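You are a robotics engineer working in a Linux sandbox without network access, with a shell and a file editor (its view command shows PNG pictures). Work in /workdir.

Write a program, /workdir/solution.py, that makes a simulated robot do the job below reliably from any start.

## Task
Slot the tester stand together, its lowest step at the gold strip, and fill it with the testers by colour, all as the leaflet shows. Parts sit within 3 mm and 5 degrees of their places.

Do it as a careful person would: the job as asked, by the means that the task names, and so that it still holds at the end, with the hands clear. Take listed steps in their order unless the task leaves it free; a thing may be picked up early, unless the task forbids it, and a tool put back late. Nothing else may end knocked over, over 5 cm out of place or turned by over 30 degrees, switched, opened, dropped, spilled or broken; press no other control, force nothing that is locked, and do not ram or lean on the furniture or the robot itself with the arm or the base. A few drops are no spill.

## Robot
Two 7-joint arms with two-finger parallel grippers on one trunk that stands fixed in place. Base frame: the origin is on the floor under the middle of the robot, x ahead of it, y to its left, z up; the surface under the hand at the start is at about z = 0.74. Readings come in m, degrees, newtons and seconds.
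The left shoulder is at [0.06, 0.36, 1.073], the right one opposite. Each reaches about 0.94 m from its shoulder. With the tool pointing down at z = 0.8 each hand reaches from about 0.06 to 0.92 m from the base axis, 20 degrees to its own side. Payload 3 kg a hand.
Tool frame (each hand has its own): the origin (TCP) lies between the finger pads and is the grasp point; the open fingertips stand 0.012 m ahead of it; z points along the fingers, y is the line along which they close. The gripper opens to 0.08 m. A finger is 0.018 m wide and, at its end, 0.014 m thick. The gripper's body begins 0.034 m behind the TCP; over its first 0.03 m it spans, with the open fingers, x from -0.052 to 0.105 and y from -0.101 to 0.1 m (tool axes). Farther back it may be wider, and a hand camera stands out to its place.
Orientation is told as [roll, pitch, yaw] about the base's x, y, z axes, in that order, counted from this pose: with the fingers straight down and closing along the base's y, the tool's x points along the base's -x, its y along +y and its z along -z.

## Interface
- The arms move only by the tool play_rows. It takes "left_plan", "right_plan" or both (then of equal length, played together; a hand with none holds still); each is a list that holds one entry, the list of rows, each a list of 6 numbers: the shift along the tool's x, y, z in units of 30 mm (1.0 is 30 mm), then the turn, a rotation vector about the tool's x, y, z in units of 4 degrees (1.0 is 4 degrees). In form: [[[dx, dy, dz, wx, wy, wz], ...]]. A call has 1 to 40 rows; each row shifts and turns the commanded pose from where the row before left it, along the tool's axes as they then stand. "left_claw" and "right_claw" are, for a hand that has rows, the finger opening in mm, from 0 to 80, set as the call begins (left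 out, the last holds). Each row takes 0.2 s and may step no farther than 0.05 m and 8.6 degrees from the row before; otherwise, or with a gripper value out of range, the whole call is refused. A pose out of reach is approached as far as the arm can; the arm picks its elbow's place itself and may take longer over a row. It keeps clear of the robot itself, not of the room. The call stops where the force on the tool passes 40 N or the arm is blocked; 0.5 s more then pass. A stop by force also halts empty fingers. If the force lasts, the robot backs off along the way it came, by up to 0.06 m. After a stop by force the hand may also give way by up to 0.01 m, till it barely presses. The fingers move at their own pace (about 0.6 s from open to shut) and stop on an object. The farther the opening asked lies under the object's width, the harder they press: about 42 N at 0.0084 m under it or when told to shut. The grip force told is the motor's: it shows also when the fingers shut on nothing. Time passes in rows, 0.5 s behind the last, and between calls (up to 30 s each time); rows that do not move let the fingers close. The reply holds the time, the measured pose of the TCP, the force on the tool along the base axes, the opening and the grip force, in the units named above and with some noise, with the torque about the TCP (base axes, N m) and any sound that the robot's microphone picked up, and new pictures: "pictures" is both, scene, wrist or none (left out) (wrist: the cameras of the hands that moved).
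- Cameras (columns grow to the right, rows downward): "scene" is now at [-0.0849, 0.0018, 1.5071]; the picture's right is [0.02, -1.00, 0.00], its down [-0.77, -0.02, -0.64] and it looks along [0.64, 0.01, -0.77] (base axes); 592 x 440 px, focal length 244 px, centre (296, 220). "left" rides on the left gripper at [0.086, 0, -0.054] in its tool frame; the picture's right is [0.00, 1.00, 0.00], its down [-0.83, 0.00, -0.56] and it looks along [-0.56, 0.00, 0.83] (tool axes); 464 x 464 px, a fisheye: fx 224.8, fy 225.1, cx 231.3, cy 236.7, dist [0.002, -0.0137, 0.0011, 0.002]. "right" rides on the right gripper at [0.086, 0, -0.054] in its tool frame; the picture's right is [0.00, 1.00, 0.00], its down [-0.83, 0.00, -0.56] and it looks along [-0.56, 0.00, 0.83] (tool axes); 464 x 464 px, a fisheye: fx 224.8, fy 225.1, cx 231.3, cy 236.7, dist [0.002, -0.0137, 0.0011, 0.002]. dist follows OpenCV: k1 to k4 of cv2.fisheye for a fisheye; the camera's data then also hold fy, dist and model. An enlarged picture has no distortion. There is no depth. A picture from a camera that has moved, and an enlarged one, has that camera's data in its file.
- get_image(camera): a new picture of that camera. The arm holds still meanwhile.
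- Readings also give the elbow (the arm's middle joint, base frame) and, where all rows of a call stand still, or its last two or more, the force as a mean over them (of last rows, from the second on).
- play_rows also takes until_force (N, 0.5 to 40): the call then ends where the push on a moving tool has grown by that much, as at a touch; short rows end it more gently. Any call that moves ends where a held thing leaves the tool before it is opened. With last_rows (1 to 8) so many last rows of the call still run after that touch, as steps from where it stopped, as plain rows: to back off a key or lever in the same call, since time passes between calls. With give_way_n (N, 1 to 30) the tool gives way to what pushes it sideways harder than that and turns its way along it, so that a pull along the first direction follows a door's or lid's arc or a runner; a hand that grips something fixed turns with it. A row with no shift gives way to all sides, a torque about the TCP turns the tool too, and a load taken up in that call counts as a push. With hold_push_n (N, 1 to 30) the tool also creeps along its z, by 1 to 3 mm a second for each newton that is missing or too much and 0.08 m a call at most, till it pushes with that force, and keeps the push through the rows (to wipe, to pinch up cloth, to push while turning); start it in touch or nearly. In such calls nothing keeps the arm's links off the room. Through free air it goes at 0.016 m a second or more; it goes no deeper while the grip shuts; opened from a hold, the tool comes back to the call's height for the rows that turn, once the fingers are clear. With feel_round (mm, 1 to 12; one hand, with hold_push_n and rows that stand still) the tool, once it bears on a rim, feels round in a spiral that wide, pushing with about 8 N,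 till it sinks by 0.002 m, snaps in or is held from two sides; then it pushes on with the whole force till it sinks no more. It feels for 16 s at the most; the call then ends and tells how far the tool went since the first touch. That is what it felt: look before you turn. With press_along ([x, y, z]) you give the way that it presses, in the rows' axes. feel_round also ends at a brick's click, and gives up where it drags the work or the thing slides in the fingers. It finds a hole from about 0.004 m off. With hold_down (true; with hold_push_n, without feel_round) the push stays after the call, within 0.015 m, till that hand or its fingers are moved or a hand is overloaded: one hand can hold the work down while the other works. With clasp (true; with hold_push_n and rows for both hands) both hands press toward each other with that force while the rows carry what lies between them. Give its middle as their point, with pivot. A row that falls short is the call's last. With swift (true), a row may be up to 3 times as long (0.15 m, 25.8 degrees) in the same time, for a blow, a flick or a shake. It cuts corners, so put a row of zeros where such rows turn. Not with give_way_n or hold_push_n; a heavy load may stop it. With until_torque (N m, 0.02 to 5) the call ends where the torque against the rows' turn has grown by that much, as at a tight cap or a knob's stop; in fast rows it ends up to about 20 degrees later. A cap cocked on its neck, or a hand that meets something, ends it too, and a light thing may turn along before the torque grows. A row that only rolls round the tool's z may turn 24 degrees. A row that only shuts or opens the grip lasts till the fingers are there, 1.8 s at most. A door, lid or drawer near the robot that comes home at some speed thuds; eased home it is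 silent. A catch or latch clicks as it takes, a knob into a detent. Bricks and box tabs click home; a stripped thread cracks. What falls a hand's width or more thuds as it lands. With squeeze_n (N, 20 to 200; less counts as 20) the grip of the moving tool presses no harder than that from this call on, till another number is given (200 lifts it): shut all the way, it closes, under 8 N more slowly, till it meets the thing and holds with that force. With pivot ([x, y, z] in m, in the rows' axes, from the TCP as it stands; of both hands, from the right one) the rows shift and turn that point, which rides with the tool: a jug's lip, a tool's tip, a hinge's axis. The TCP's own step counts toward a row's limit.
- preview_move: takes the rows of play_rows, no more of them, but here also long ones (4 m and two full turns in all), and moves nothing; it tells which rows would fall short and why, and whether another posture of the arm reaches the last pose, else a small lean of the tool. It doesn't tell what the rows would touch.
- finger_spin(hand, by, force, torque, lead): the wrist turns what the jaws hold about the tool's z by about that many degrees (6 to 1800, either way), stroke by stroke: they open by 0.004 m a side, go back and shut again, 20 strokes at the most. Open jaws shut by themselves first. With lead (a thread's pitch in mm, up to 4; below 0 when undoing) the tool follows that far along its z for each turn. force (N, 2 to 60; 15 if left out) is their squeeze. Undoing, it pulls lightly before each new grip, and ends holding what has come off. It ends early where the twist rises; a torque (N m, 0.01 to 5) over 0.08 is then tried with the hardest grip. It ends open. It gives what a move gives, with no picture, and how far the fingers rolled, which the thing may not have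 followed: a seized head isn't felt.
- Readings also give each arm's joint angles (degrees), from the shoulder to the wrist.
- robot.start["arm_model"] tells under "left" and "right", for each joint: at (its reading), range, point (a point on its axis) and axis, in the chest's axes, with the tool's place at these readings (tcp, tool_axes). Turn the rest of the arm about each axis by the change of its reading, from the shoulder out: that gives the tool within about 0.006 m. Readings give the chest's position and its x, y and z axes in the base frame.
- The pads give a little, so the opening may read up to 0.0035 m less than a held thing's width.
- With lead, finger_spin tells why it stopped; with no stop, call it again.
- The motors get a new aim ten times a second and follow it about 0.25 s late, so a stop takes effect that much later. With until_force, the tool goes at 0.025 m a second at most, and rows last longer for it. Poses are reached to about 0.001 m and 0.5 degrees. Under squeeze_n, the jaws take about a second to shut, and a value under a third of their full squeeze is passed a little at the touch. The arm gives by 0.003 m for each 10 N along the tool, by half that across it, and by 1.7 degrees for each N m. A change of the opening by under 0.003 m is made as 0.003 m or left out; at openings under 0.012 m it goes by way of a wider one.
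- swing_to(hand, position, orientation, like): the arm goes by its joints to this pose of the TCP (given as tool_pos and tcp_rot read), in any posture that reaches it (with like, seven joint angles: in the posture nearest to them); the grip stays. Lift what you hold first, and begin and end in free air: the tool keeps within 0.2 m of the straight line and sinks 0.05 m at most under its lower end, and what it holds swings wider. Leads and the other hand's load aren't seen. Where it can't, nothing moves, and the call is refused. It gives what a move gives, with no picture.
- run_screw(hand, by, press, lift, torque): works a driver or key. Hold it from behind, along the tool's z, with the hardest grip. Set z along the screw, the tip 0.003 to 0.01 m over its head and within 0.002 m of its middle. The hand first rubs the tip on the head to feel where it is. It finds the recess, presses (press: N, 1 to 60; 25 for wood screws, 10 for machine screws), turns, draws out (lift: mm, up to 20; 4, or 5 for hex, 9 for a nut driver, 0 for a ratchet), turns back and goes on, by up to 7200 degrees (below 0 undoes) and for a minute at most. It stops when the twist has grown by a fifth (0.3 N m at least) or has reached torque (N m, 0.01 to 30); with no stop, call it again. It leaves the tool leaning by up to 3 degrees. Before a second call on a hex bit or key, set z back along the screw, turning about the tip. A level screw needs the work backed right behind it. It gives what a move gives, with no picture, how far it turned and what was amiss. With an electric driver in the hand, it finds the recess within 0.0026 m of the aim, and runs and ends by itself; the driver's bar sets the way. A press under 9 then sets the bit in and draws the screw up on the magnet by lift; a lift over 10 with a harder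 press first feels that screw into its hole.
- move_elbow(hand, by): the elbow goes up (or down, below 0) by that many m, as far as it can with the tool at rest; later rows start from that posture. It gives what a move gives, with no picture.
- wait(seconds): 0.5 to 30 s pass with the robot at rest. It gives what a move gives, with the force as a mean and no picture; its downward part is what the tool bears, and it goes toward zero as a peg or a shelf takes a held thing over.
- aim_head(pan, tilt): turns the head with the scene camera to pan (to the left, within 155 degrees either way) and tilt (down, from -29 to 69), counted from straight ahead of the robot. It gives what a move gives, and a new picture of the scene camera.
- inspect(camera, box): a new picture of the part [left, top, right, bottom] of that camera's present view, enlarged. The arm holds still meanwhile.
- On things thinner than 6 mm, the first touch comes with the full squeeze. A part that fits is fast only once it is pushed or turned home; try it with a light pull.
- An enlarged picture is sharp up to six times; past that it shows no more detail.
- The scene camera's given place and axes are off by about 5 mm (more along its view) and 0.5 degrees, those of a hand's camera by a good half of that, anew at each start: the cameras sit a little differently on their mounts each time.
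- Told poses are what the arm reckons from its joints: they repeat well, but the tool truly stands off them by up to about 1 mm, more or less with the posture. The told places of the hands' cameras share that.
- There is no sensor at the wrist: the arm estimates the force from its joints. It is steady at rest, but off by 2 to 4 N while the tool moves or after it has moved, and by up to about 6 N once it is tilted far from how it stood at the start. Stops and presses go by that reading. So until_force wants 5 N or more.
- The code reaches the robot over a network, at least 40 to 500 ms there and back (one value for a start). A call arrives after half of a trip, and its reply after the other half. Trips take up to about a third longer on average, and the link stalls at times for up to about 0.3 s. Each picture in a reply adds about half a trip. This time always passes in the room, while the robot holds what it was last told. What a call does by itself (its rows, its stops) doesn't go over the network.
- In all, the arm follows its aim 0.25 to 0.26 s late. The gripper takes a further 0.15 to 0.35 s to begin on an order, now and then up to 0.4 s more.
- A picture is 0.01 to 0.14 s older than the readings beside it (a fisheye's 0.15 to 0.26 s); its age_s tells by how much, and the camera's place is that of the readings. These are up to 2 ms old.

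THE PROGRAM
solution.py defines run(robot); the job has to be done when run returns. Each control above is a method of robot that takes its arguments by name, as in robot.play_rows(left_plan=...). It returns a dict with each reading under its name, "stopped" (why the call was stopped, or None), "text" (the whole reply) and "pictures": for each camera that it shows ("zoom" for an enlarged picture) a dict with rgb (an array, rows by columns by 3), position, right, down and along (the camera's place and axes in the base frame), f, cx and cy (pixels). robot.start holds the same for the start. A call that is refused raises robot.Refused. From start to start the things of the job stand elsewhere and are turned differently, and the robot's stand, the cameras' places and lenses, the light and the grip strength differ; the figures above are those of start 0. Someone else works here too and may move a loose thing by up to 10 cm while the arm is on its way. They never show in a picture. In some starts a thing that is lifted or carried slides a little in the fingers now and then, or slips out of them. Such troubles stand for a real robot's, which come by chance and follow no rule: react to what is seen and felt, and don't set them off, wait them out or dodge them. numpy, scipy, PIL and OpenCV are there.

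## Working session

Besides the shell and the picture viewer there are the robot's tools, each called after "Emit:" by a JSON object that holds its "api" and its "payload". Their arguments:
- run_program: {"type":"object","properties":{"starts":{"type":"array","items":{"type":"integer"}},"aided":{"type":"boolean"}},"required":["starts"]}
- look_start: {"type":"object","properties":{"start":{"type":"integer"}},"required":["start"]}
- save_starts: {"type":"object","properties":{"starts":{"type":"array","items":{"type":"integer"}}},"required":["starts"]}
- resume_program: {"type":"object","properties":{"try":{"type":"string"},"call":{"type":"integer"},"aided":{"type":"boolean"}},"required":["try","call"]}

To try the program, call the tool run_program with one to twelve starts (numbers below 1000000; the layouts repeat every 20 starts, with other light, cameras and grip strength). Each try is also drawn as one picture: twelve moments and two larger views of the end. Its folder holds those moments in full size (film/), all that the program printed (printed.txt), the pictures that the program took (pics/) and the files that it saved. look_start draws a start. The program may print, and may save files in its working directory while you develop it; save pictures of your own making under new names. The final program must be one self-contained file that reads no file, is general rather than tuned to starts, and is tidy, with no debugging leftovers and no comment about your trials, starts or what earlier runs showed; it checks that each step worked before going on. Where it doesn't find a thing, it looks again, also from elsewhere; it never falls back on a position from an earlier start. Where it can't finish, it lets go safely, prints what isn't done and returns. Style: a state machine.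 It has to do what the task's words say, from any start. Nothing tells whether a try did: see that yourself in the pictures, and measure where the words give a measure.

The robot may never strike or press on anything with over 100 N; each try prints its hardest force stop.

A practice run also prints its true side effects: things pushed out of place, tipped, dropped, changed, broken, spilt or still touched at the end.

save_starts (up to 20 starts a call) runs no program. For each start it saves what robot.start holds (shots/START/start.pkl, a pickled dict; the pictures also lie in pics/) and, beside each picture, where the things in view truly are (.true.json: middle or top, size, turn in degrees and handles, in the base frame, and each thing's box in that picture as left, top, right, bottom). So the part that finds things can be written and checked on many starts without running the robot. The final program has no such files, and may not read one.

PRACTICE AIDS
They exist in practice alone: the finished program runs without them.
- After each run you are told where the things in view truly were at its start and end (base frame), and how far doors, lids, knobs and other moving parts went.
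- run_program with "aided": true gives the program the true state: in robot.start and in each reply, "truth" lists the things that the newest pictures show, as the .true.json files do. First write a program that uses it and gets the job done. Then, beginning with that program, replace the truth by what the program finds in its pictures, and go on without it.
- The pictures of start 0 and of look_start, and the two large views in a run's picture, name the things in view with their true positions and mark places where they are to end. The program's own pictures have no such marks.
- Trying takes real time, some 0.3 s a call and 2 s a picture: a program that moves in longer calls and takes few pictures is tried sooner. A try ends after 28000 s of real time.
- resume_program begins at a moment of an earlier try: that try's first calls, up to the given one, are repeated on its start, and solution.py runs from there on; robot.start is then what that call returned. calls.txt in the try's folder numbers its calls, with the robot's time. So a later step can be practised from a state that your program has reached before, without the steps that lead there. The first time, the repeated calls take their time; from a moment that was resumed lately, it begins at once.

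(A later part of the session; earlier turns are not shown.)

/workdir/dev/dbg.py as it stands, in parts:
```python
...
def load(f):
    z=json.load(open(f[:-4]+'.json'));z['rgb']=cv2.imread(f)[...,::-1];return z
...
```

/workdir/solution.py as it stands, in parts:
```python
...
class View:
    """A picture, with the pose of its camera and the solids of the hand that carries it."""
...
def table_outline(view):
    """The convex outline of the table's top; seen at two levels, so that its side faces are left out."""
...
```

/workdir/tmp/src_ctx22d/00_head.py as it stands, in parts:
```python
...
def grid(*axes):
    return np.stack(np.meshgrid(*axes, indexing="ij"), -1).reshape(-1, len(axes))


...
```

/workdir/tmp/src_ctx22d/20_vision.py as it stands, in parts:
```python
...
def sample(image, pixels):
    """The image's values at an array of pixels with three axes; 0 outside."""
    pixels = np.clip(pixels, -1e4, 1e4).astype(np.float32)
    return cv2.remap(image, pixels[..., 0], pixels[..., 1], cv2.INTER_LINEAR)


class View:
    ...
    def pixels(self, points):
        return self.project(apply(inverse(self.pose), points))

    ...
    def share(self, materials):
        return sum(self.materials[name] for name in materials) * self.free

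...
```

View /workdir/tmp/ends088.png

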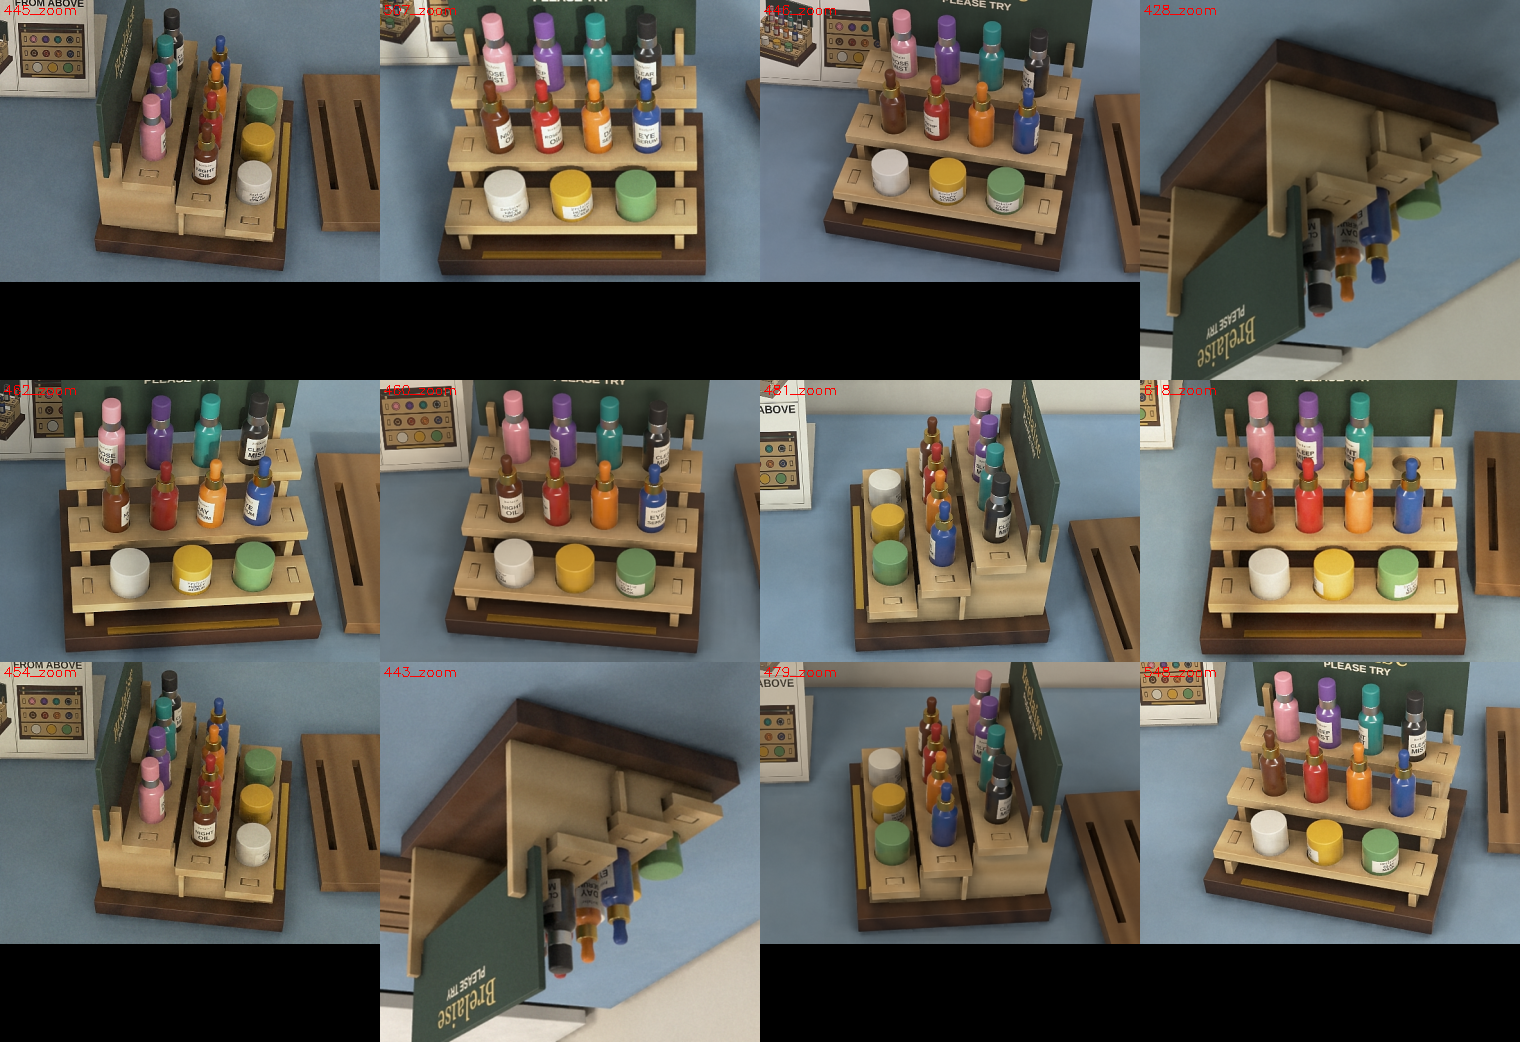

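```bash
cd /workdir && ls runs/088_start467/pics | grep png | head -70 | tr '\n' ' '; echo; ls runs/088_start467/film; python3 - <<'E'
import glob,os
from PIL import Image, ImageDraw
fs=sorted(glob.glob('runs/088_start467/pics/*.png'))
fs=[f for f in fs if int(os.path.basename(f).split('_')[0])<=110]
print(len(fs))
fs=fs[:30]
W=330
im=Image.new('RGB',(W*6,W*5))
for i,f in enumerate(fs):
    a=Image.open(f).convert('RGB'); a.thumbnail((W,W))
    ImageDraw.Draw(a).text((2,2),os.path.basename(f),fill=(255,0,0))
    im.paste(a,((i%6)*W,(i//6)*W))
im.save('tmp/early467.png')
E
```

```text
000_left.png 000_right.png 000_scene.png 004_scene.png 005_zoom.png 006_zoom.png 010_left.png 013_left.png 015_left.png 023_right.png 025_right.png 028_right.png 031_right.png 035_left.png 040_right.png 050_right.png 060_left.png 077_left.png 080_left.png 107_left.png 113_right.png 121_right.png 122_left.png 123_zoom.png 126_right.png 128_left.png 129_zoom.png 132_right.png 133_left.png 134_zoom.png 137_right.png 138_left.png 139_zoom.png 142_right.png 150_right.png 151_left.png 152_zoom.png 156_right.png 157_left.png 158_zoom.png 161_right.png 162_left.png 163_zoom.png 166_right.png 167_left.png 168_zoom.png 171_right.png 179_right.png 180_scene.png 181_zoom.png 183_left.png 193_right.png 201_right.png 202_scene.png 203_zoom.png 206_right.png 207_scene.png 208_zoom.png 211_right.png 212_scene.png 213_zoom.png 215_right.png 216_scene.png 217_zoom.png 222_left.png 223_scene.png 224_zoom.png 226_right.png 236_left.png 243_left.png 
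00_0s.png
01_47s.png
02_109s.png
03_230s.png
04_347s.png
05_462s.png
06_557s.png
07_688s.png
08_785s.png
09_926s.png
10_1141s.png
11_1285s.png
20
```

View /workdir/tmp/early467.png

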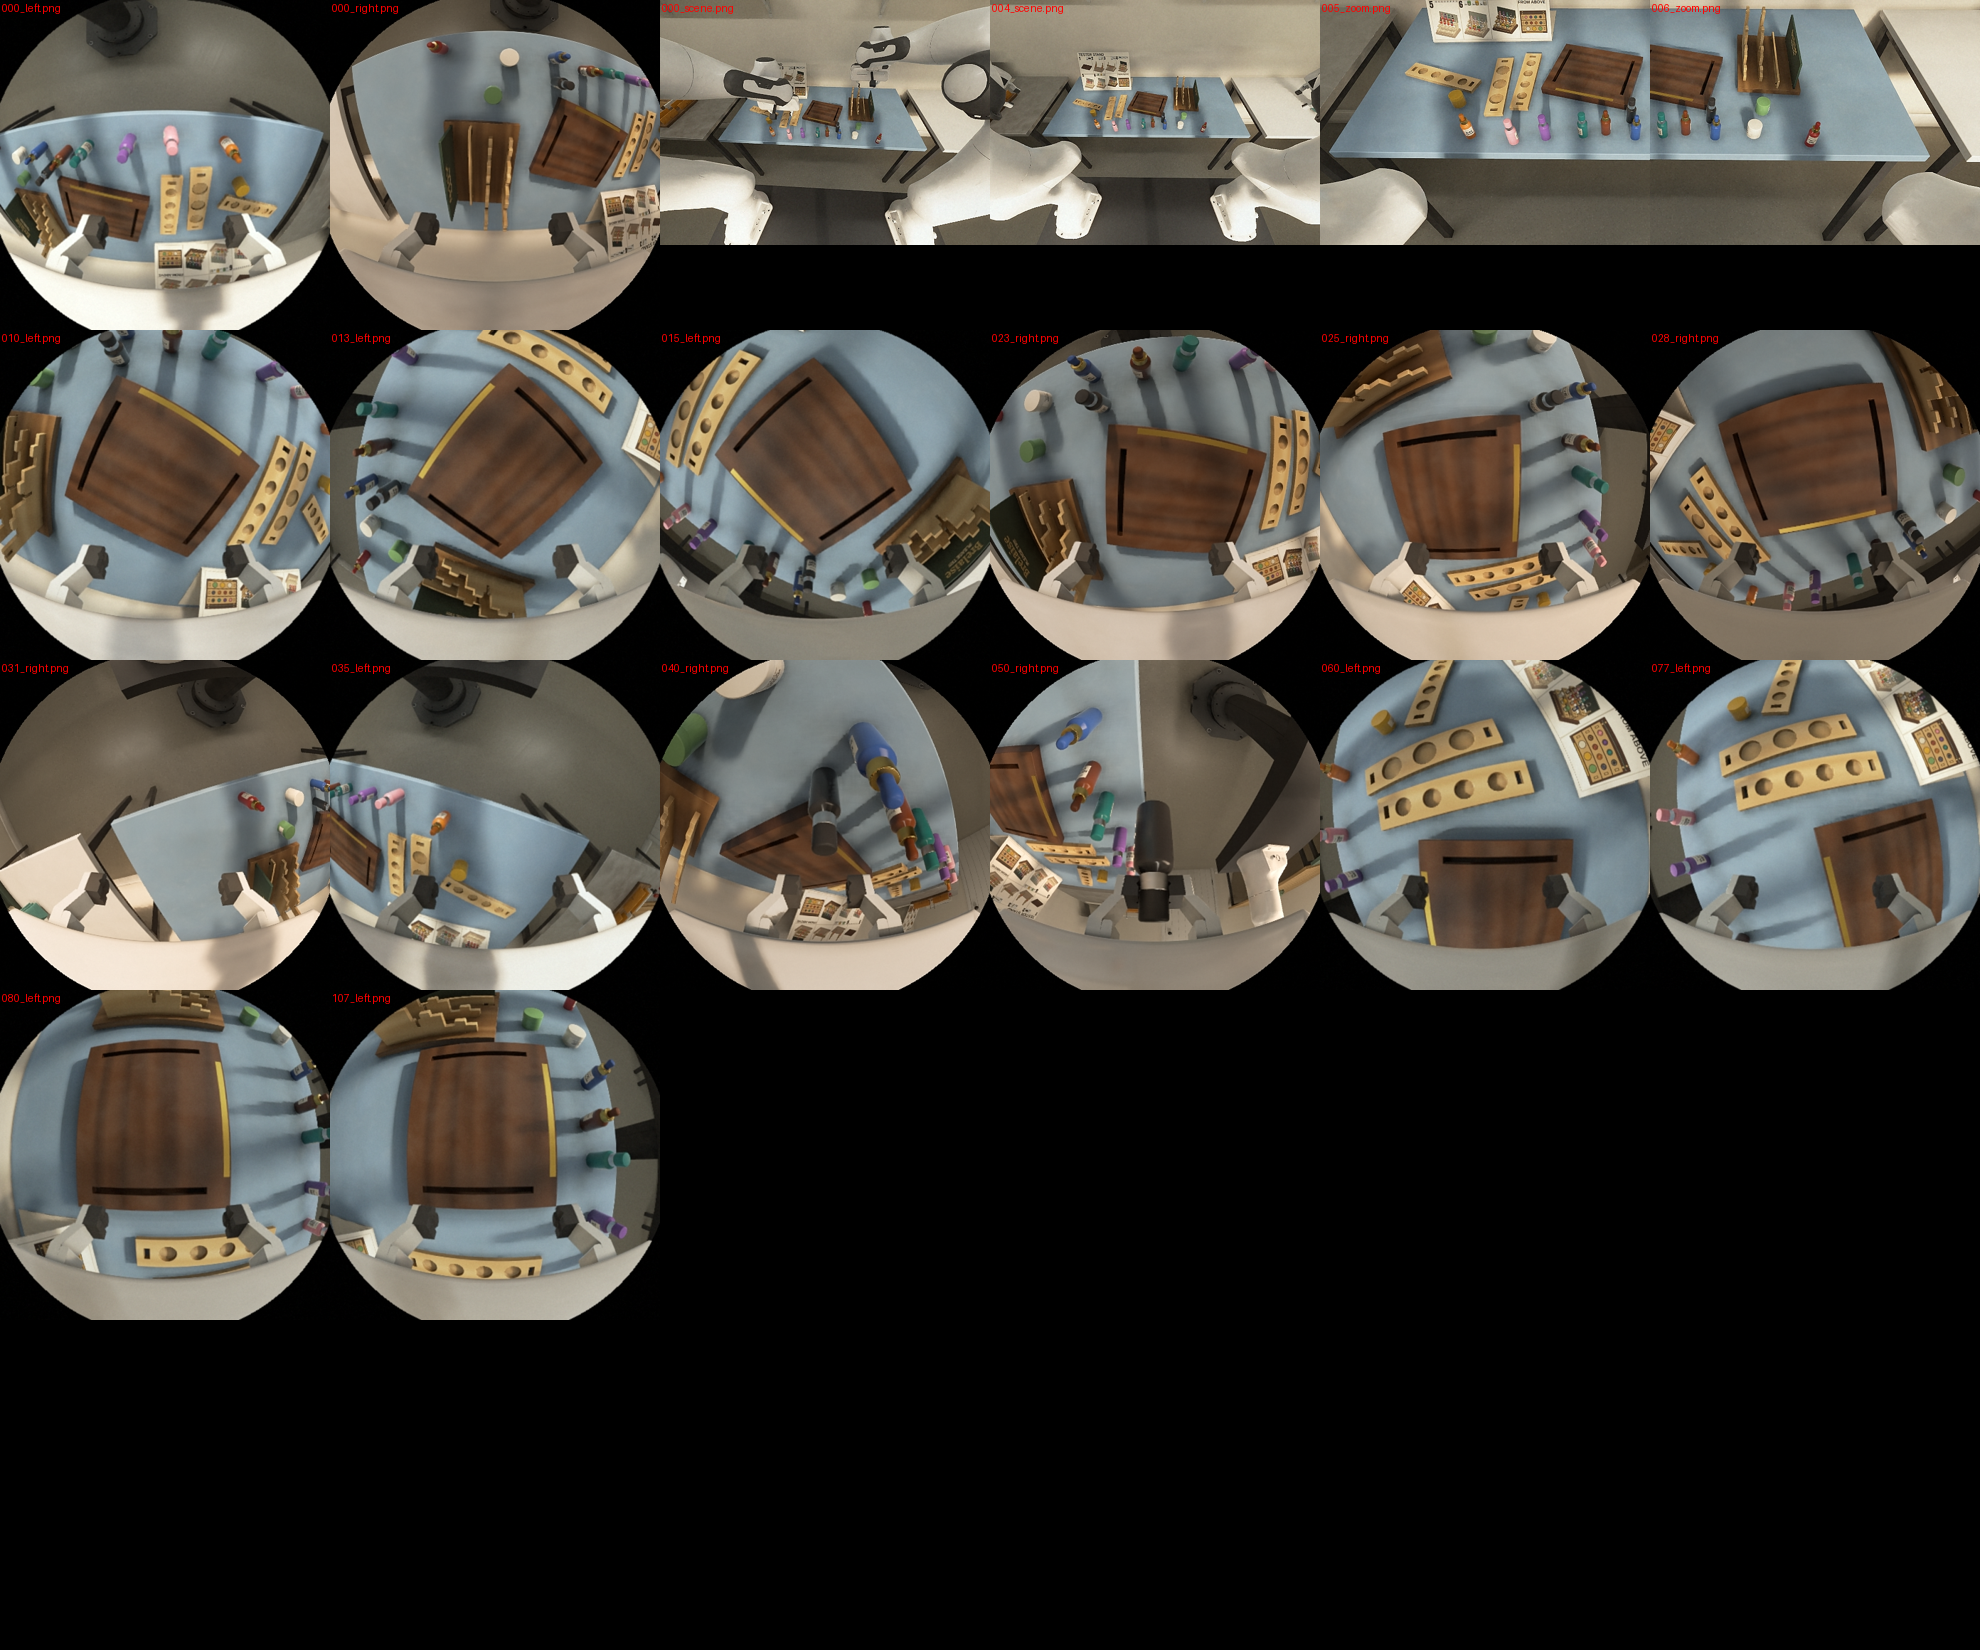

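```bash
cd /workdir && ls tmp/src_ctx22d && grep -n "aside\|def park\|free_spot\|free_place\|front_edge\|table_edge\|TABLE_" solution.py | head -60
```

```text
00_head.py
10_shapes.py
20_vision.py
25_finding.py
30_kinematics.py
40_arms.py
50_world.py
60_planning.py
70_job.py
18:TABLE_Z = 740.0
356:TABLE_RGB = np.array([116, 140, 165], np.float32) / 255
444:        pixels = self.pixels(grid(np.arange(300, 800, 8), np.arange(-550, 550, 8), [TABLE_Z]))[None]
450:        return cv2.GaussianBlur(self.rgb, (0, 0), 0.6) * TABLE_RGB / np.median(table, 0)
637:                pixels = view.pixels(grid(xs, ys, [TABLE_Z + z])).reshape(len(xs), len(ys), 2)
648:                yield shift(xs[i + rim], ys[j + rim], TABLE_Z) @ turn(z=self.yaws[best_yaw[i, j]])
687:        axes.append(TABLE_Z + np.arange(0, 210, self.STEP))
811:    levels = [grid(xs, ys, [z]).reshape(len(xs), len(ys), 3) for z in (TABLE_Z, TABLE_Z - 30)]
1420:        table = box(*np.c_[self.table.min(0), self.table.max(0)].ravel(), TABLE_Z, TABLE_Z)
1437:        standing_tester = thing.is_round and thing.pose[2, 3] < TABLE_Z + 10
1562:        return spread(slab(-125, 125, -55, 55, 0, 10), self.stations) * (1, 1, 0) + (0, 0, TABLE_Z + 12)
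1590:            clear = (gaps > max(0, LEAST_GAP - failures / 2)) & (skins[..., 2].min(1) > TABLE_Z)
1666:        spots = [shift(x, y, TABLE_Z) @ turn(z=yaw) for x, y, yaw in spots]
1785:        slides = [Slide(sign, arm, shift(front - OVERHANG + 125 * np.cos(np.radians(yaw)), arm.outward * y, TABLE_Z + 6)
1789:        if not slides or slides[0].start[2, 3] > TABLE_Z + 55:
1817:        poses = [tool_pose((*spot, TABLE_Z + height), yaw, -10) @ shift(x=-25) for spot in spots]
1835:            gaps = np.minimum(clearance(skins, solids), skins[..., 2].min(1) - TABLE_Z)
1972:        if self.set_aside(thing, free):
2006:        """Plan to set aside the nearest of the testers within gap of the points in space; tells whether one can be."""
2008:        return any(gaps[tester] < gap and self.set_aside(tester, arms, space) for tester in sorted(gaps, key=gaps.get))
2010:    def set_aside(self, thing, arms, keep_clear=()):
2025:            arm.glide(raised(arm.aim, max(0, TABLE_Z + SEARCH_HEIGHT - arm.aim[2, 3])))
2271:    def park(self, arm):
2285:        top = max(apply(thing.pose, thing.shape.skin)[:, 2].max() - post, TABLE_Z + 90)
2314:        aside = shift(*RETRY_SHIFTS[thing.catches % len(RETRY_SHIFTS)])
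2316:        way = [goal @ aside @ pose @ inverse(thing.local) for pose in way]
2346:        halves = [np.array([(200, y, TABLE_Z) for y in ys] + [(950, y, 900) for y in ys])
2386:            views.append(self.stand_view(None, [slab(-170, 170, -170, 170, TABLE_Z + 50) + (*pose[:2, 3], 0)]))
```

```bash
cd /workdir && cat runs/088_start467/pics/050_right.json; echo; cat runs/088_start467/pics/040_right.json; echo; ls *.sh *.py | head -30; wc solution.py
```

```text
{"position": [0.4196, -0.0991, 0.9468], "right": [-1.0, 0.0039, -0.0034], "down": [-0.0005, 0.5883, 0.8086], "along": [0.0051, 0.8086, -0.5883], "f": 224.8, "cx": 231.3, "cy": 236.7, "fy": 225.1, "dist": [0.002, -0.0137, 0.0011, 0.002], "model": "fisheye", "age_s": 0.229}
{"position": [0.4887, -0.1177, 0.8816], "right": [-0.7052, 0.709, -0.0015], "down": [0.4148, 0.4145, 0.81], "along": [0.575, 0.5706, -0.5864], "f": 224.8, "cx": 231.3, "cy": 236.7, "fy": 225.1, "dist": [0.002, -0.0137, 0.0011, 0.002], "model": "fisheye", "age_s": 0.221}
solution.py
  2405  15049 125457 solution.pyls: cannot access '*.sh': No such file or directory
```

```bash
cd /workdir && sed -n 803,840p solution.py; echo ......; sed -n 1405,1460p solution.py; echo ......; sed -n 1650,1700p solution.py; echo ......; sed -n 2000,2022p solution.py; grep -n "self.table\b\|\.table " solution.py; ls tmp/*.sh dev/*.sh src 2>/dev/null | head -20
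```

```text
        return fit_pose(rims, views, pose, (1, 1, 0, 0, 0, 0), jumps=0).quality

    return POT_SHELF if quality(POT_POCKETS, 21) > quality(BOTTLE_POCKETS, 14.85) else BOTTLE_SHELF


def table_outline(view):
    """The convex outline of the table's top; seen at two levels, so that its side faces are left out."""
    xs, ys = np.arange(100, 1100, CELL), np.arange(-850, 850, CELL)
    levels = [grid(xs, ys, [z]).reshape(len(xs), len(ys), 3) for z in (TABLE_Z, TABLE_Z - 30)]
    outlines = []
    for points in levels:
        blue = sample(view.share(["table", "shade"]), view.pixels(points)) > 0.6
        wide = cv2.morphologyEx(blue.astype(np.uint8), cv2.MORPH_OPEN, np.ones((9, 9), np.uint8))
        outlines.append(cv2.convexHull(points[wide > 0][:, :2].astype(np.float32)))
    return overlap(*outlines)


def overlap(outline, other):
    """The outline of what two convex outlines have in common."""
    corners = cv2.intersectConvexConvex(np.float32(outline), np.float32(other))[1]
    return np.float32(outline) if corners is None else corners[:, 0]

# ---------------------------------------------------------------------------------------------------
# The hand and the arm as geometry
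# ---------------------------------------------------------------------------------------------------

DOWN = turn(y=180)  # the tool with its fingers straight down, closing along y, its camera toward -x
PALM = [box(-18, 18, -101, 101, -105, -34), box(-52, -18, -17, 17, -81, -45)]
CAMERA_AND_WRIST = [box(75, 110, -13, 13, -81, -47), box(18, 85, -13, 13, -102, -72), cylinder(90, -150, -108),
                    cylinder(50, -260, -150)]


def fingers(opening):
    return [box(-9, 9, side * opening / 2, side * (opening / 2 + thickness), *span)
            for side in (-1, 1) for thickness, span in ((14.5, (-12, 12)), (21, (-22, -12)), (26, (-34, -22)))]


@cache
......
        if not thing.is_round:
            fit = self.measure_fallen(thing, views, near, fit)
        if fit and fit.quality > 0.45:
            thing.set(fit.pose, self.rack if self.gap_to_rack(thing, fit.pose) < 3 else None)
        return thing.local is not None

    def gap_to_rack(self, thing, pose):
        """How far the thing at that pose is from the rack; below 0 where it reaches into it."""
        return clearance(apply(pose, thing.shape.skin), moved(RACK.solids, self.rack.pose))

    def measure_fallen(self, part, views, near, seated):
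        """The best fit of a part that lies in any way near a pose, or the one at its seat; None if it doesn't show."""
        blockers = self.solids([part])
        clear, dull = ("sign black", "white grey wood") if part is self.sign else ("wood yellow", "rack")
        tints = ((clear, self.solids([part, self.plinth, self.rack])), (dull, blockers))
        table = box(*np.c_[self.table.min(0), self.table.max(0)].ravel(), TABLE_Z, TABLE_Z)
        clues = Clues(part.shape, views, near, tints, blockers, table)
        fits = [fit_pose(part.shape, views, start, (8, 6, 6, 6, 4, 4), blockers, clues.middle, jumps=3)
                for start in clues.likely_poses(6)]
        # It can reach into the rack only through a slot, and there it can't lean.
        fits = [fit for fit in fits if self.gap_to_rack(part, fit.pose) > -6 or abs(fit.pose[2, 1]) < 0.17]
        in_rack = [self.rack.pose @ slot @ shift(along, 0, abs(along) / 2) @ turn(y=-along / 4)
                   for shape, slot in RACK_SLOTS if shape is part.shape for along in (0, 15, -15)]
        fits += [fit_pose(part.shape, views, start, (8, 2, 4, 3, 3, 1), blockers, jumps=3) for start in in_rack]
        return max((fit for fit in [seated, *fits] if clues.score(fit.pose) > 0.03), default=None,
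                   key=lambda fit: fit.quality ** 2 * np.sqrt(fit.count * clues.score(fit.pose)))

    def track(self, thing, view, least_shown=0.0):
        """Follow a thing that stands on the table in a new picture; tells whether the picture shows it."""
        fit = self.measure(thing, [view])
        if fit.count < 25 or fit.shown < least_shown:
            return False
        standing_tester = thing.is_round and thing.pose[2, 3] < TABLE_Z + 10
        may_lie = standing_tester and thing.lost_at is not None and fit.quality < 0.8  # end-on, a pot seems to stand
        if may_lie or thing.is_round and thing.is_lying:
            return self.find(thing, [view], near=thing.pose)
        if distance(fit.pose, thing.pose) > 3 and not thing.is_round:  # one edge may have been taken for another
            unmoved = self.measure(thing, [view], within=1)
            fit = fit if fit.beats(unmoved) else unmoved
        if fit.quality < 0.6 and not thing.is_round:
            wide = self.measure(thing, [view], within=16)
            fit = wide if wide.beats(fit) else fit
        if fit.quality < 0.75 and thing in self.shelves:  # one pocket may have been taken for the next
            fit = self.measure_all_round(thing, [view], fit)
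        mistaken = standing_tester and thing.looks.score([view], fit.pose, self.solids([thing])) < 0.25  # by its colour
        if fit.quality > 0.5 and not mistaken:
            thing.set(fit.pose)
            return True
        if thing in (self.plinth, self.rack):
            return self.find_loaded(thing, [view], fit)
        if thing in self.racked:
            return fit.quality > 0.4
        return self.find(thing, [view], near=thing.pose, upright=fit.quality > 0.5)

    def measure_all_round(self, thing, views, here):
        """The best fit of a thing, with what it bears, all round its last place; here is its fit at that place."""
......
        if not grips:
            return np.full(len(bases), RULED_OUT)
        poses = [base @ goal @ grip.tool for base in bases for goal in goals for grip in grips]
        return self.room(arm, poses)[0].reshape(len(bases), -1).max(1)

    def can_seat(self, thing, arm):
        """Whether the arm can work at the thing's seat, once no loose tester is in the way."""
        world, grips = self.world, thing.upright_grips
        poses = [world.plinth.pose @ goal @ grip.tool for goal, _ in self.seat_goals(thing) for grip in grips]
        solids = world.solids([thing, *world.loose_testers(), *world.held()])
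        return self.rate(arm, poses, grips[0].release, solids).max() > RULED_OUT

    def spare_spots(self, thing, keep_clear):
        """Free places on the table from where the thing can be taken again later, with their costs."""
        world = self.world
        spots = grid(np.arange(320, 720, 25), np.arange(-600, 601, 25), (0,) if thing.is_round else (0, 90))
        spots = [shift(x, y, TABLE_Z) @ turn(z=yaw) for x, y, yaw in spots]
        width = 2 if thing.is_round and thing.is_lying else 1
        skins = spread(thing.shape.skin[::6] * (width, width, 0) + (0, 0, 15), np.array(spots))
        gaps = clearance(skins, world.solids([thing]))
        if len(keep_clear):
            gaps = np.minimum(gaps, cKDTree(keep_clear[:, :2]).query(skins[..., :2])[0].min(1))
        takers = [thing.parent] if thing is world.sign else [arm for arm in self.arms if self.can_seat(thing, arm)]
        reach = [min(distance(spot, frame(arm.chain.shoulder)) for arm in takers or self.arms) for spot in spots]
        tried = [bad.goal for bad in thing.bad_plans if bad.goal is not None and not bad.seating]
        costs = np.maximum(np.array(reach) - 700, 0) / 50 - np.minimum(gaps, 70) / 40
        costs += [np.interp(distance(spot, thing.pose), (0, 60, 800), (2, 0, 1)) for spot in spots]
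        costs += [sum(2 * (distance(spot, goal) < 100) for goal in tried) for spot in spots]
        margin = 20 if thing.is_round else 70
        free = [i for i in np.argsort(costs) if gaps[i] > 22 and world.on_table(skins[i, ::4], margin)]
        return [(spots[i], costs[i]) for i in free[:40]]

    def rests(self, thing):
        """The ways in which a thing can rest on the table, with their costs."""
        yaws = (0, 90, 180, 270) if thing.is_round else (0, 180)
        rests = [(shift(z=-thing.shape.skin[:, 2].min()) @ turn(z=yaw), 0) for yaw in yaws]
        if thing is self.world.brace:  # held by its edges, it can only be laid flat
            rests += [(shift(z=3) @ turn(z=yaw) @ turn(x=roll) @ shift(z=-20), 3) for yaw in yaws for roll in (90, -90)]
        if thing.is_round and thing.is_lying:  # one that can't be stood up yet is laid where it can
            rests += [(turn(z=yaw) @ thing.fallen.rest, 5) for yaw in range(0, 360, 45)]
        if thing.parent in self.arms:  # as a last resort, it is set down as it hangs in the fingers
            hang = frame(axes=thing.pose[:3, :3])
            rests += [(raised(hang, -apply(hang, thing.shape.skin)[:, 2].min()), 12)]
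        return rests

    def spare_goals(self, thing, keep_clear=()):
        """The poses in which a thing may be set down on the table, with their costs."""
        spots, rests = self.spare_spots(thing, keep_clear), self.rests(thing)
        goals = [(spot @ rest, spot_cost + rest_cost) for spot, spot_cost in spots for rest, rest_cost in rests]
        poses = np.array([goal for goal, _ in goals]).reshape(-1, 4, 4)
        again = np.array([thing.shape is CHEEK or thing.is_round and tilt_of(pose) > 45 for pose in poses], bool)
......
                return self.hand_over
            thing = in_other_hand[0]
        self.plan = planner.plan_held(thing, planner.spare_goals(thing), False)
        return self.lay_down if self.plan else self.finish

    def clear(self, space, gap, testers, arms):
        """Plan to set aside the nearest of the testers within gap of the points in space; tells whether one can be."""
        gaps = {tester: clearance(space, moved(tester.shape.solids, tester.pose)) for tester in testers}
        return any(gaps[tester] < gap and self.set_aside(tester, arms, space) for tester in sorted(gaps, key=gaps.get))

    def set_aside(self, thing, arms, keep_clear=()):
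        """Plan to put a tester out of the way, or where an arm can take it; tells whether it can be done."""
        self.plan = self.planner.plan(thing, arms, self.planner.spare_goals(thing, keep_clear))
        return self.plan is not None

    def failed(self, thing):
        thing.failures += 1
        if self.plan and self.plan.thing is thing:
            thing.bad_plans += (self.plan,)
        return self.choose

    def search(self):
        """Look for a thing that is not where it was."""
1251:        self.table = None  # the outline of the table's top
1295:        return all(cv2.pointPolygonTest(self.table, (float(x), float(y)), True) > margin for x, y, *_ in points)
1298:        return overlap(self.table, rectangle(-reach, reach, -reach, reach) + pose[:2, 3])
1376:        area = self.table if near is None else self.area_round(near, 150)
1420:        table = box(*np.c_[self.table.min(0), self.table.max(0)].ravel(), TABLE_Z, TABLE_Z)
1463:        for start in around + [pose for _, pose in thing.looks.find(views, blockers, self.table)]:
1915:        world.table = table_outline(whole)
dev/build.sh
dev/ends.sh
dev/lg.sh
dev/near.sh
dev/resume.sh
dev/sum.sh

src:
00_head.py
10_shapes.py
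20_vision.py
25_finding.py
30_kinematics.py
40_arms.py
50_world.py
60_planning.py
70_job.py
```

View /workdir/runs/088_start467/pics/005_zoom.png

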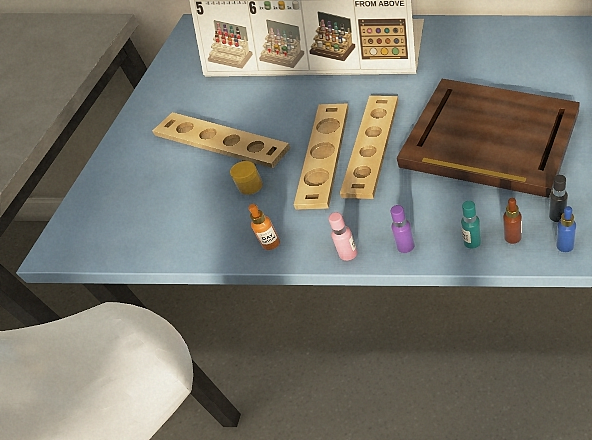

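```bash
cd /workdir && sed -n 356,470p solution.py; sed -n 1903,1925p solution.py; sed -n 2338,2356p solution.py; cat dev/build.sh; cat runs/088_start467/pics/004_scene.json
```

```text
TABLE_RGB = np.array([116, 140, 165], np.float32) / 255
# Hue, saturation and brightness of each material, once a picture is balanced on the table's blue.
COLOURS = {
    "table": (210, 0.30, 0.60), "shade": (212, 0.30, 0.38), "wood": (39, 0.40, 0.68), "walnut": (23, 0.37, 0.32),
    "rack": (31, 0.48, 0.42), "sign": (110, 0.18, 0.20), "white": (60, 0.04, 0.80), "grey": (60, 0.04, 0.50),
    "yellow": (45, 0.69, 0.72), "green": (112, 0.32, 0.58), "pink": (340, 0.29, 0.72), "purple": (264, 0.44, 0.52),
    "teal": (178, 0.55, 0.52), "black": (220, 0.06, 0.21), "brown": (17, 0.52, 0.33), "red": (2, 0.63, 0.50),
    "orange": (28, 0.70, 0.62), "blue": (228, 0.55, 0.48),
}


def sample(image, pixels):
    """The image's values at an array of pixels with three axes; 0 outside."""
    pixels = np.clip(pixels, -1e4, 1e4).astype(np.float32)
    return cv2.remap(image, pixels[..., 0], pixels[..., 1], cv2.INTER_LINEAR)


class View:
    """A picture, with the pose of its camera and the solids of the hand that carries it."""

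    def __init__(self, picture, correction=np.eye(4), hand=()):
        self.rgb = np.asarray(picture["rgb"], np.float32) / 255
        axes = np.array([picture["right"], picture["down"], picture["along"]], float).T
        self.told = frame(np.array(picture["position"]) * 1000, Rotation.from_matrix(axes).as_matrix())
        self.pose = self.told @ correction
        self.focal = np.array([picture["f"], picture.get("fy", picture["f"])], float)
        self.centre = np.array([picture["cx"], picture["cy"]], float)
        self.distortion = picture["dist"] if picture.get("model") == "fisheye" else None
        self.size = np.array(self.rgb.shape[1::-1])
        self.hand = list(hand)

    @property
    def eye(self):
        return self.pose[:3, 3]

    def project(self, points):
        """Pixels of points that are given in the camera's axes."""
        if self.distortion is None:
            return self.centre + self.focal * points[..., :2] / np.maximum(points[..., 2:], 1e-3)
        radius = np.maximum(np.hypot(points[..., 0], points[..., 1]), 1e-9)
        angle = np.minimum(np.arctan2(radius, points[..., 2]), 1.5)
        bent = angle * (1 + sum(k * angle ** (2 * i + 2) for i, k in enumerate(self.distortion)))
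        return self.centre + self.focal * points[..., :2] * (bent / radius)[..., None]

    def pixels(self, points):
        return self.project(apply(inverse(self.pose), points))

    def contains(self, pixels, margin=3):
        inside = ((pixels > margin) & (pixels < self.size - 1 - margin)).all(-1)
        if self.distortion is not None:
            inside &= np.linalg.norm(pixels - self.centre, axis=-1) < self.size[0] / 2 + 14 - margin
        return inside

    def shows(self, points, blockers):
        """Which of the points are in sight."""
        seen = sample(self.free, self.pixels(points)[None])[0] > 0.99
        for solid in blockers:
            seen &= ~solid.hides(self.eye, points + unit(self.eye - points), grow=-0.2)
        return seen

    def covered(self, solids):
        """1 where the solids are in the picture, else 0; drawn in strips, since a fisheye bends their edges."""
        mask = np.zeros(self.size[::-1], np.float32)
        for solid in solids:
            pixels = np.clip(self.pixels(solid.skin(8)), -1e4, 1e4).round().astype(np.int32)
            pixels = pixels[np.argsort(pixels[:, 0])]
            for first in range(0, len(pixels), 100):
                cv2.fillConvexPoly(mask, cv2.convexHull(pixels[first:first + 170]), 1)
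        return mask

    def share(self, materials):
        return sum(self.materials[name] for name in materials) * self.free

    @cached_property
    def free(self):
        """1 where the picture shows the room, 0 where it shows the hand or nothing."""
        mask = self.contains(grid(*map(np.arange, self.size)), 0).reshape(self.size).T * (1 - self.covered(self.hand))
        return cv2.erode(mask, np.ones((7, 7), np.uint8))

    @cached_property
    def gradient(self):
        """The change of each colour along x and y, as a share of the brightness round about."""
        smooth, level = (cv2.GaussianBlur(self.rgb, (0, 0), blur) for blur in (0.8, 6))
        return [cv2.Sobel(smooth, cv2.CV_32F, dx, 1 - dx, scale=1 / 8) / (level + 0.12) for dx in (1, 0)]

    @cached_property
    def balanced(self):
        """The picture scaled so that the table has its own blue."""
        pixels = self.pixels(grid(np.arange(300, 800, 8), np.arange(-550, 550, 8), [TABLE_Z]))[None]
        seen = sample(self.rgb, pixels)[sample(self.free, pixels) > 0.99]
        blueness = (seen[:, 2] - seen[:, 0]) / (seen.sum(1) + 0.1)
        if len(seen) < 30:
            return self.rgb
        table = seen[blueness > np.percentile(blueness, 90) - 0.045]
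        return cv2.GaussianBlur(self.rgb, (0, 0), 0.6) * TABLE_RGB / np.median(table, 0)

    @cached_property
    def materials(self):
        """For each material, how likely each pixel shows it."""
        hue, saturation, brightness = cv2.split(cv2.cvtColor(self.balanced.astype(np.float32), cv2.COLOR_RGB2HSV))
        hue, brightness = np.radians(hue), np.log(brightness + 0.04)
        likely = {}
        for name, (h, s, v) in COLOURS.items():
            off_hue = 2 * saturation * s * (1 - np.cos(hue - np.float32(np.radians(h)))) / 0.055 ** 2
            off_saturation = ((saturation - s) / (0.05 + 0.1 * s)) ** 2
            off_brightness = ((brightness - np.float32(np.log(v + 0.04))) / 0.24) ** 2
            likely[name] = (1 + (off_hue + off_saturation + off_brightness) / 8) ** -5
        total = sum(likely.values()) + 0.002
        return {name: (value / total).astype(np.float32) for name, value in likely.items()}


# ---------------------------------------------------------------------------------------------------
# Measuring things, by their edges
# ---------------------------------------------------------------------------------------------------

        while state:
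            try:
                state = state()
            except (Stopped, self.link.robot.Refused):
                state = self.recover

    # -- States -------------------------------------------------------------------------------------

    def survey(self):
        """Find the things from the head, and set all three cameras right against the plinth."""
        world = self.world
        whole, *scene = self.scene_views()
        world.table = table_outline(whole)
        for thing in (world.plinth, world.rack, world.leaflet):
            world.find(thing, scene)
        if world.plinth.local is None and not self.look_for([world.plinth]):
            return self.finish
        for arm in self.arms:
            self.calibrate(arm)
        self.scene_correction, _ = fit_camera([scene], world.plinth.pose, (5, 5, 12, 0.5, 0.5, 0.5), 0.3,
                                              world.solids([world.plinth]))
        for thing in world.things[1:]:
            world.find(thing, scene, upright=True)
    def head_view(self):
        return View(self.link.call("aim_head", pan=0, tilt=50)["pictures"]["scene"], self.scene_correction)

    def scene_views(self):
        """The head's whole view, and the table's left and right half enlarged, with the arms out of the way."""
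        for arm in self.arms:
            self.park(arm)
        whole = self.head_view()
        halves = [np.array([(200, y, TABLE_Z) for y in ys] + [(950, y, 900) for y in ys])
                  for ys in ((-20, 580), (-580, 20))]
        return [whole] + [self.link.close_up("scene", whole, half) for half in halves]

    def stand_view(self, arm, spaces, hand=()):
        """The stand and some sets of points, enlarged from afar by an arm's camera or (None) by the head's."""
        whole = arm.look() if arm else self.head_view()
        points = np.concatenate([*spaces, self.world.plinth.surroundings])
        return self.world.align(self.link.close_up(arm.side if arm else "scene", whole, points, [*hand, *whole.hand]))

    def with_side_view(self, view, arm, thing):
#!/bin/bash
# usage: build.sh [extra dev files...]
cd /workdir; cat src/*.py "$@" > solution.py; python3 -c "import ast;ast.parse(open('solution.py').read())" && wc -l solution.py
{"position": [-0.0846, -0.0001, 1.5074], "right": [-0.0007, -1.0, 0.0], "down": [-0.7656, 0.0005, -0.6433], "along": [0.6433, -0.0005, -0.7656], "f": 247.1, "cx": 296.0, "cy": 220.0, "age_s": 0.03}
```

View /workdir/runs/088_start467/pics/004_scene.png

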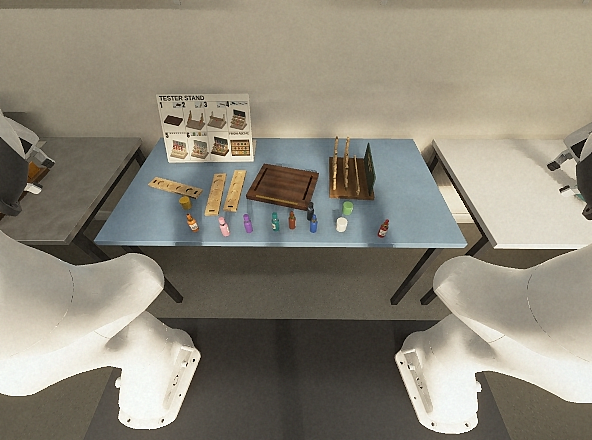

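```bash
cd /workdir && cat > tmp/outl.py <<'E'
import sys,glob,json,os,importlib.util
import numpy as np, cv2
from PIL import Image
from multiprocessing import Pool
spec=importlib.util.spec_from_file_location('S',sys.argv[1]); S=importlib.util.module_from_spec(spec); spec.loader.exec_module(S)
def one(d):
    fs=sorted(glob.glob(d+'/pics/*_scene.png'))
    if len(fs)<2 or int(os.path.basename(fs[1])[:3])>6: return None
    p=json.load(open(fs[1][:-4]+'.json')); p['rgb']=np.array(Image.open(fs[1]).convert('RGB'))
    v=S.View(p)
    try: o=S.table_outline(v)
    except Exception as e: return d,None
    return d,o
if __name__=='__main__':
    ds=sorted(glob.glob(sys.argv[2]))
    with Pool(8) as P: R=[r for r in P.map(one,ds) if r]
    out={}
    for d,o in R:
        if o is None: print(d,'ERR'); continue
        out[d]=o.tolist()
        fill=cv2.contourArea(o)/np.prod(o.max(0)-o.min(0))
        print(d,o.min(0).round(),o.max(0).round(),round(fill,3))
    json.dump(out,open(sys.argv[3],'w'))
E
time OMP_NUM_THREADS=1 python3 tmp/outl.py solution.py 'runs/08[78]_*' tmp/o_old.json; nproc
```

```text
runs/087_start448 [ 292. -738.] [992. 662.] 0.975
runs/087_start449 [ 380. -566.] [1072.  826.] 0.993
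runs/087_start450 [ 292. -682.] [996. 726.] 0.947
runs/087_start451 [ 304. -626.] [1020.  798.] 0.969
runs/087_start452 [ 388. -722.] [1084.  674.] 0.984
runs/087_start453 [ 380. -778.] [1084.  630.] 0.983
runs/087_start454 [ 352. -738.] [1064.  686.] 0.986
runs/087_start455 [ 196. -722.] [888. 674.] 0.933
runs/087_start456 [ 380. -646.] [1092.  762.] 0.974
runs/087_start457 [ 196. -734.] [888. 666.] 0.954
runs/087_start458 [ 292. -634.] [1004.  790.] 0.971
runs/087_start459 [ 296. -670.] [992. 726.] 0.979
runs/088_start460 [ 292. -670.] [984. 722.] 0.974
runs/088_start461 [ 384. -582.] [1080.  818.] 0.993
runs/088_start462 [ 292. -678.] [1004.  734.] 0.968
runs/088_start463 [ 288. -634.] [996. 774.] 0.967
runs/088_start464 [ 292. -786.] [984. 610.] 0.976
runs/088_start465 [ 296. -686.] [1004.  714.] 0.957
runs/088_start466 [ 288. -726.] [980. 674.] 0.969
runs/088_start467 [ 100. -654.] [1096.  770.] 0.84
runs/088_start480 [ 284. -670.] [968. 710.] 0.977
runs/088_start483 [ 284. -638.] [980. 758.] 0.979
runs/088_start486 [ 288. -718.] [972. 662.] 0.968
runs/088_start487 [ 452. -650.] [1096.  766.] 0.997
2
real	0m1.730s
user	0m1.836s
sys	0m0.672s
```

```bash
cd /workdir && cat > tmp/blobs.py <<'E'
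import sys,glob,json,os
sys.path.insert(0,'/workdir')
import numpy as np, cv2, solution as S
from PIL import Image
n=0
for d in sorted(glob.glob('runs/0[678]*_*')):
    fs=sorted(glob.glob(d+'/pics/*_scene.png'))
    if len(fs)<2 or int(os.path.basename(fs[1])[:3])>6: continue
    p=json.load(open(fs[1][:-4]+'.json')); p['rgb']=np.array(Image.open(fs[1]).convert('RGB'))
    v=S.View(p); n+=1
    xs, ys = np.arange(100, 1100, S.CELL), np.arange(-850, 850, S.CELL)
    pts=S.grid(xs, ys, [S.TABLE_Z]).reshape(len(xs), len(ys), 3)
    px=v.pixels(pts)
    blue=S.sample(v.share(["table","shade"]),px)>0.6
    lit=S.sample(v.share(["table"]),px)>0.6
    wide=cv2.morphologyEx(blue.astype(np.uint8), cv2.MORPH_OPEN, np.ones((9, 9), np.uint8))
    k,lab=cv2.connectedComponents(wide)
    big=np.argmax(np.bincount(lab.ravel())[1:])+1
    dist=cv2.distanceTransform((lab!=big).astype(np.uint8),cv2.DIST_L2,3)*S.CELL
    rows=[]
    for i in range(1,k):
        if i==big: continue
        m=lab==i
        rows.append((int(m.sum()),round(lit[m].mean(),2),int(dist[m].min()),pts[m][:,0].min(),pts[m][:,0].max()))
    hull=cv2.convexHull(pts[lab==big][:,:2].astype(np.float32)); full=cv2.convexHull(pts[wide>0][:,:2].astype(np.float32))
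    r=cv2.contourArea(hull)/cv2.contourArea(full)
    if r<0.985: print(d,round(r,3),pts[lab==big][:,0].min(),pts[wide>0][:,0].min(),rows)
print(n)
E
time timeout 60 python3 tmp/blobs.py
```

```text
runs/062_start15 0.796 180.0 180.0 [(5744, np.float64(0.96), 7, np.float64(356.0), np.float64(804.0))]
runs/062_start5 0.747 284.0 284.0 [(8208, np.float64(0.97), 30, np.float64(372.0), np.float64(996.0)), (271, np.float64(0.83), 19, np.float64(464.0), np.float64(524.0)), (196, np.float64(0.89), 22, np.float64(720.0), np.float64(772.0))]
runs/063_start405 0.746 296.0 296.0 [(8471, np.float64(0.97), 34, np.float64(392.0), np.float64(1016.0)), (278, np.float64(0.83), 11, np.float64(480.0), np.float64(540.0)), (279, np.float64(0.68), 38, np.float64(744.0), np.float64(796.0))]
runs/063_start410 0.696 292.0 292.0 [(8485, np.float64(0.93), 11, np.float64(292.0), np.float64(916.0)), (672, np.float64(0.69), 53, np.float64(508.0), np.float64(752.0)), (336, np.float64(0.78), 26, np.float64(620.0), np.float64(752.0))]
runs/063_start411 0.664 264.0 264.0 [(1012, np.float64(0.81), 25, np.float64(268.0), np.float64(436.0)), (9976, np.float64(0.95), 26, np.float64(320.0), np.float64(968.0))]
runs/067_start425 0.75 280.0 280.0 [(8616, np.float64(0.94), 30, np.float64(360.0), np.float64(976.0)), (294, np.float64(0.73), 22, np.float64(456.0), np.float64(520.0))]
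runs/067_start430 0.69 280.0 280.0 [(8527, np.float64(0.97), 7, np.float64(284.0), np.float64(908.0)), (607, np.float64(0.76), 51, np.float64(496.0), np.float64(732.0)), (201, np.float64(0.62), 30, np.float64(656.0), np.float64(736.0))]
runs/067_start431 0.682 260.0 260.0 [(1025, np.float64(0.93), 18, np.float64(264.0), np.float64(424.0)), (9975, np.float64(0.97), 11, np.float64(316.0), np.float64(960.0))]
runs/068_start441 0.727 384.0 100.0 [(74, np.float64(0.97), 248, np.float64(100.0), np.float64(124.0)), (230, np.float64(0.95), 238, np.float64(100.0), np.float64(148.0)), (1208, np.float64(0.93), 110, np.float64(392.0), np.float64(524.0)), (216, np.float64(0.04), 7, np.float64(724.0), np.float64(816.0))]
runs/068_start444 0.571 276.0 272.0 [(16830, np.float64(0.96), 19, np.float64(272.0), np.float64(972.0))]
runs/068_start445 0.749 280.0 280.0 [(8021, np.float64(0.92), 38, np.float64(356.0), np.float64(968.0)), (318, np.float64(0.75), 11, np.float64(452.0), np.float64(524.0)), (198, np.float64(0.84), 22, np.float64(712.0), np.float64(764.0))]
runs/069_start5 0.747 284.0 284.0 [(8208, np.float64(0.97), 30, np.float64(372.0), np.float64(996.0)), (271, np.float64(0.83), 19, np.float64(464.0), np.float64(524.0)), (196, np.float64(0.89), 22, np.float64(720.0), np.float64(772.0))]
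runs/082_start5 0.747 284.0 284.0 [(8211, np.float64(0.97), 30, np.float64(372.0), np.float64(996.0)), (272, np.float64(0.82), 19, np.float64(464.0), np.float64(524.0))]
runs/083_start11 0.669 272.0 272.0 [(10870, np.float64(0.97), 15, np.float64(276.0), np.float64(976.0))]
runs/083_start5 0.748 284.0 284.0 [(8173, np.float64(0.98), 26, np.float64(372.0), np.float64(992.0)), (291, np.float64(0.86), 26, np.float64(460.0), np.float64(528.0)), (296, np.float64(0.77), 19, np.float64(712.0), np.float64(776.0))]
runs/084_start10 0.689 280.0 280.0 [(8759, np.float64(0.86), 11, np.float64(280.0), np.float64(916.0)), (670, np.float64(0.79), 57, np.float64(496.0), np.float64(736.0)), (283, np.float64(0.78), 26, np.float64(624.0), np.float64(736.0))]
runs/087_start450 0.695 276.0 276.0 [(8417, np.float64(0.96), 11, np.float64(276.0), np.float64(892.0)), (669, np.float64(0.71), 55, np.float64(488.0), np.float64(728.0)), (258, np.float64(0.8), 30, np.float64(632.0), np.float64(732.0))]
runs/087_start451 0.666 292.0 292.0 [(1001, np.float64(0.86), 21, np.float64(292.0), np.float64(452.0)), (10408, np.float64(0.95), 15, np.float64(356.0), np.float64(1012.0))]
runs/087_start455 0.779 184.0 184.0 [(5692, np.float64(0.98), 11, np.float64(356.0), np.float64(808.0)), (347, np.float64(0.8), 42, np.float64(604.0), np.float64(656.0))]
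runs/088_start465 0.757 280.0 280.0 [(7869, np.float64(0.97), 30, np.float64(356.0), np.float64(956.0)), (284, np.float64(0.82), 22, np.float64(452.0), np.float64(516.0)), (186, np.float64(0.92), 15, np.float64(700.0), np.float64(760.0))]
runs/088_start467 0.791 428.0 100.0 [(301, np.float64(0.91), 271, np.float64(100.0), np.float64(156.0)), (604, np.float64(0.87), 15, np.float64(984.0), np.float64(1096.0)), (54, np.float64(0.94), 26, np.float64(1076.0), np.float64(1096.0))]
130
real	0m8.451s
user	0m7.263s
sys	0m1.422s
```

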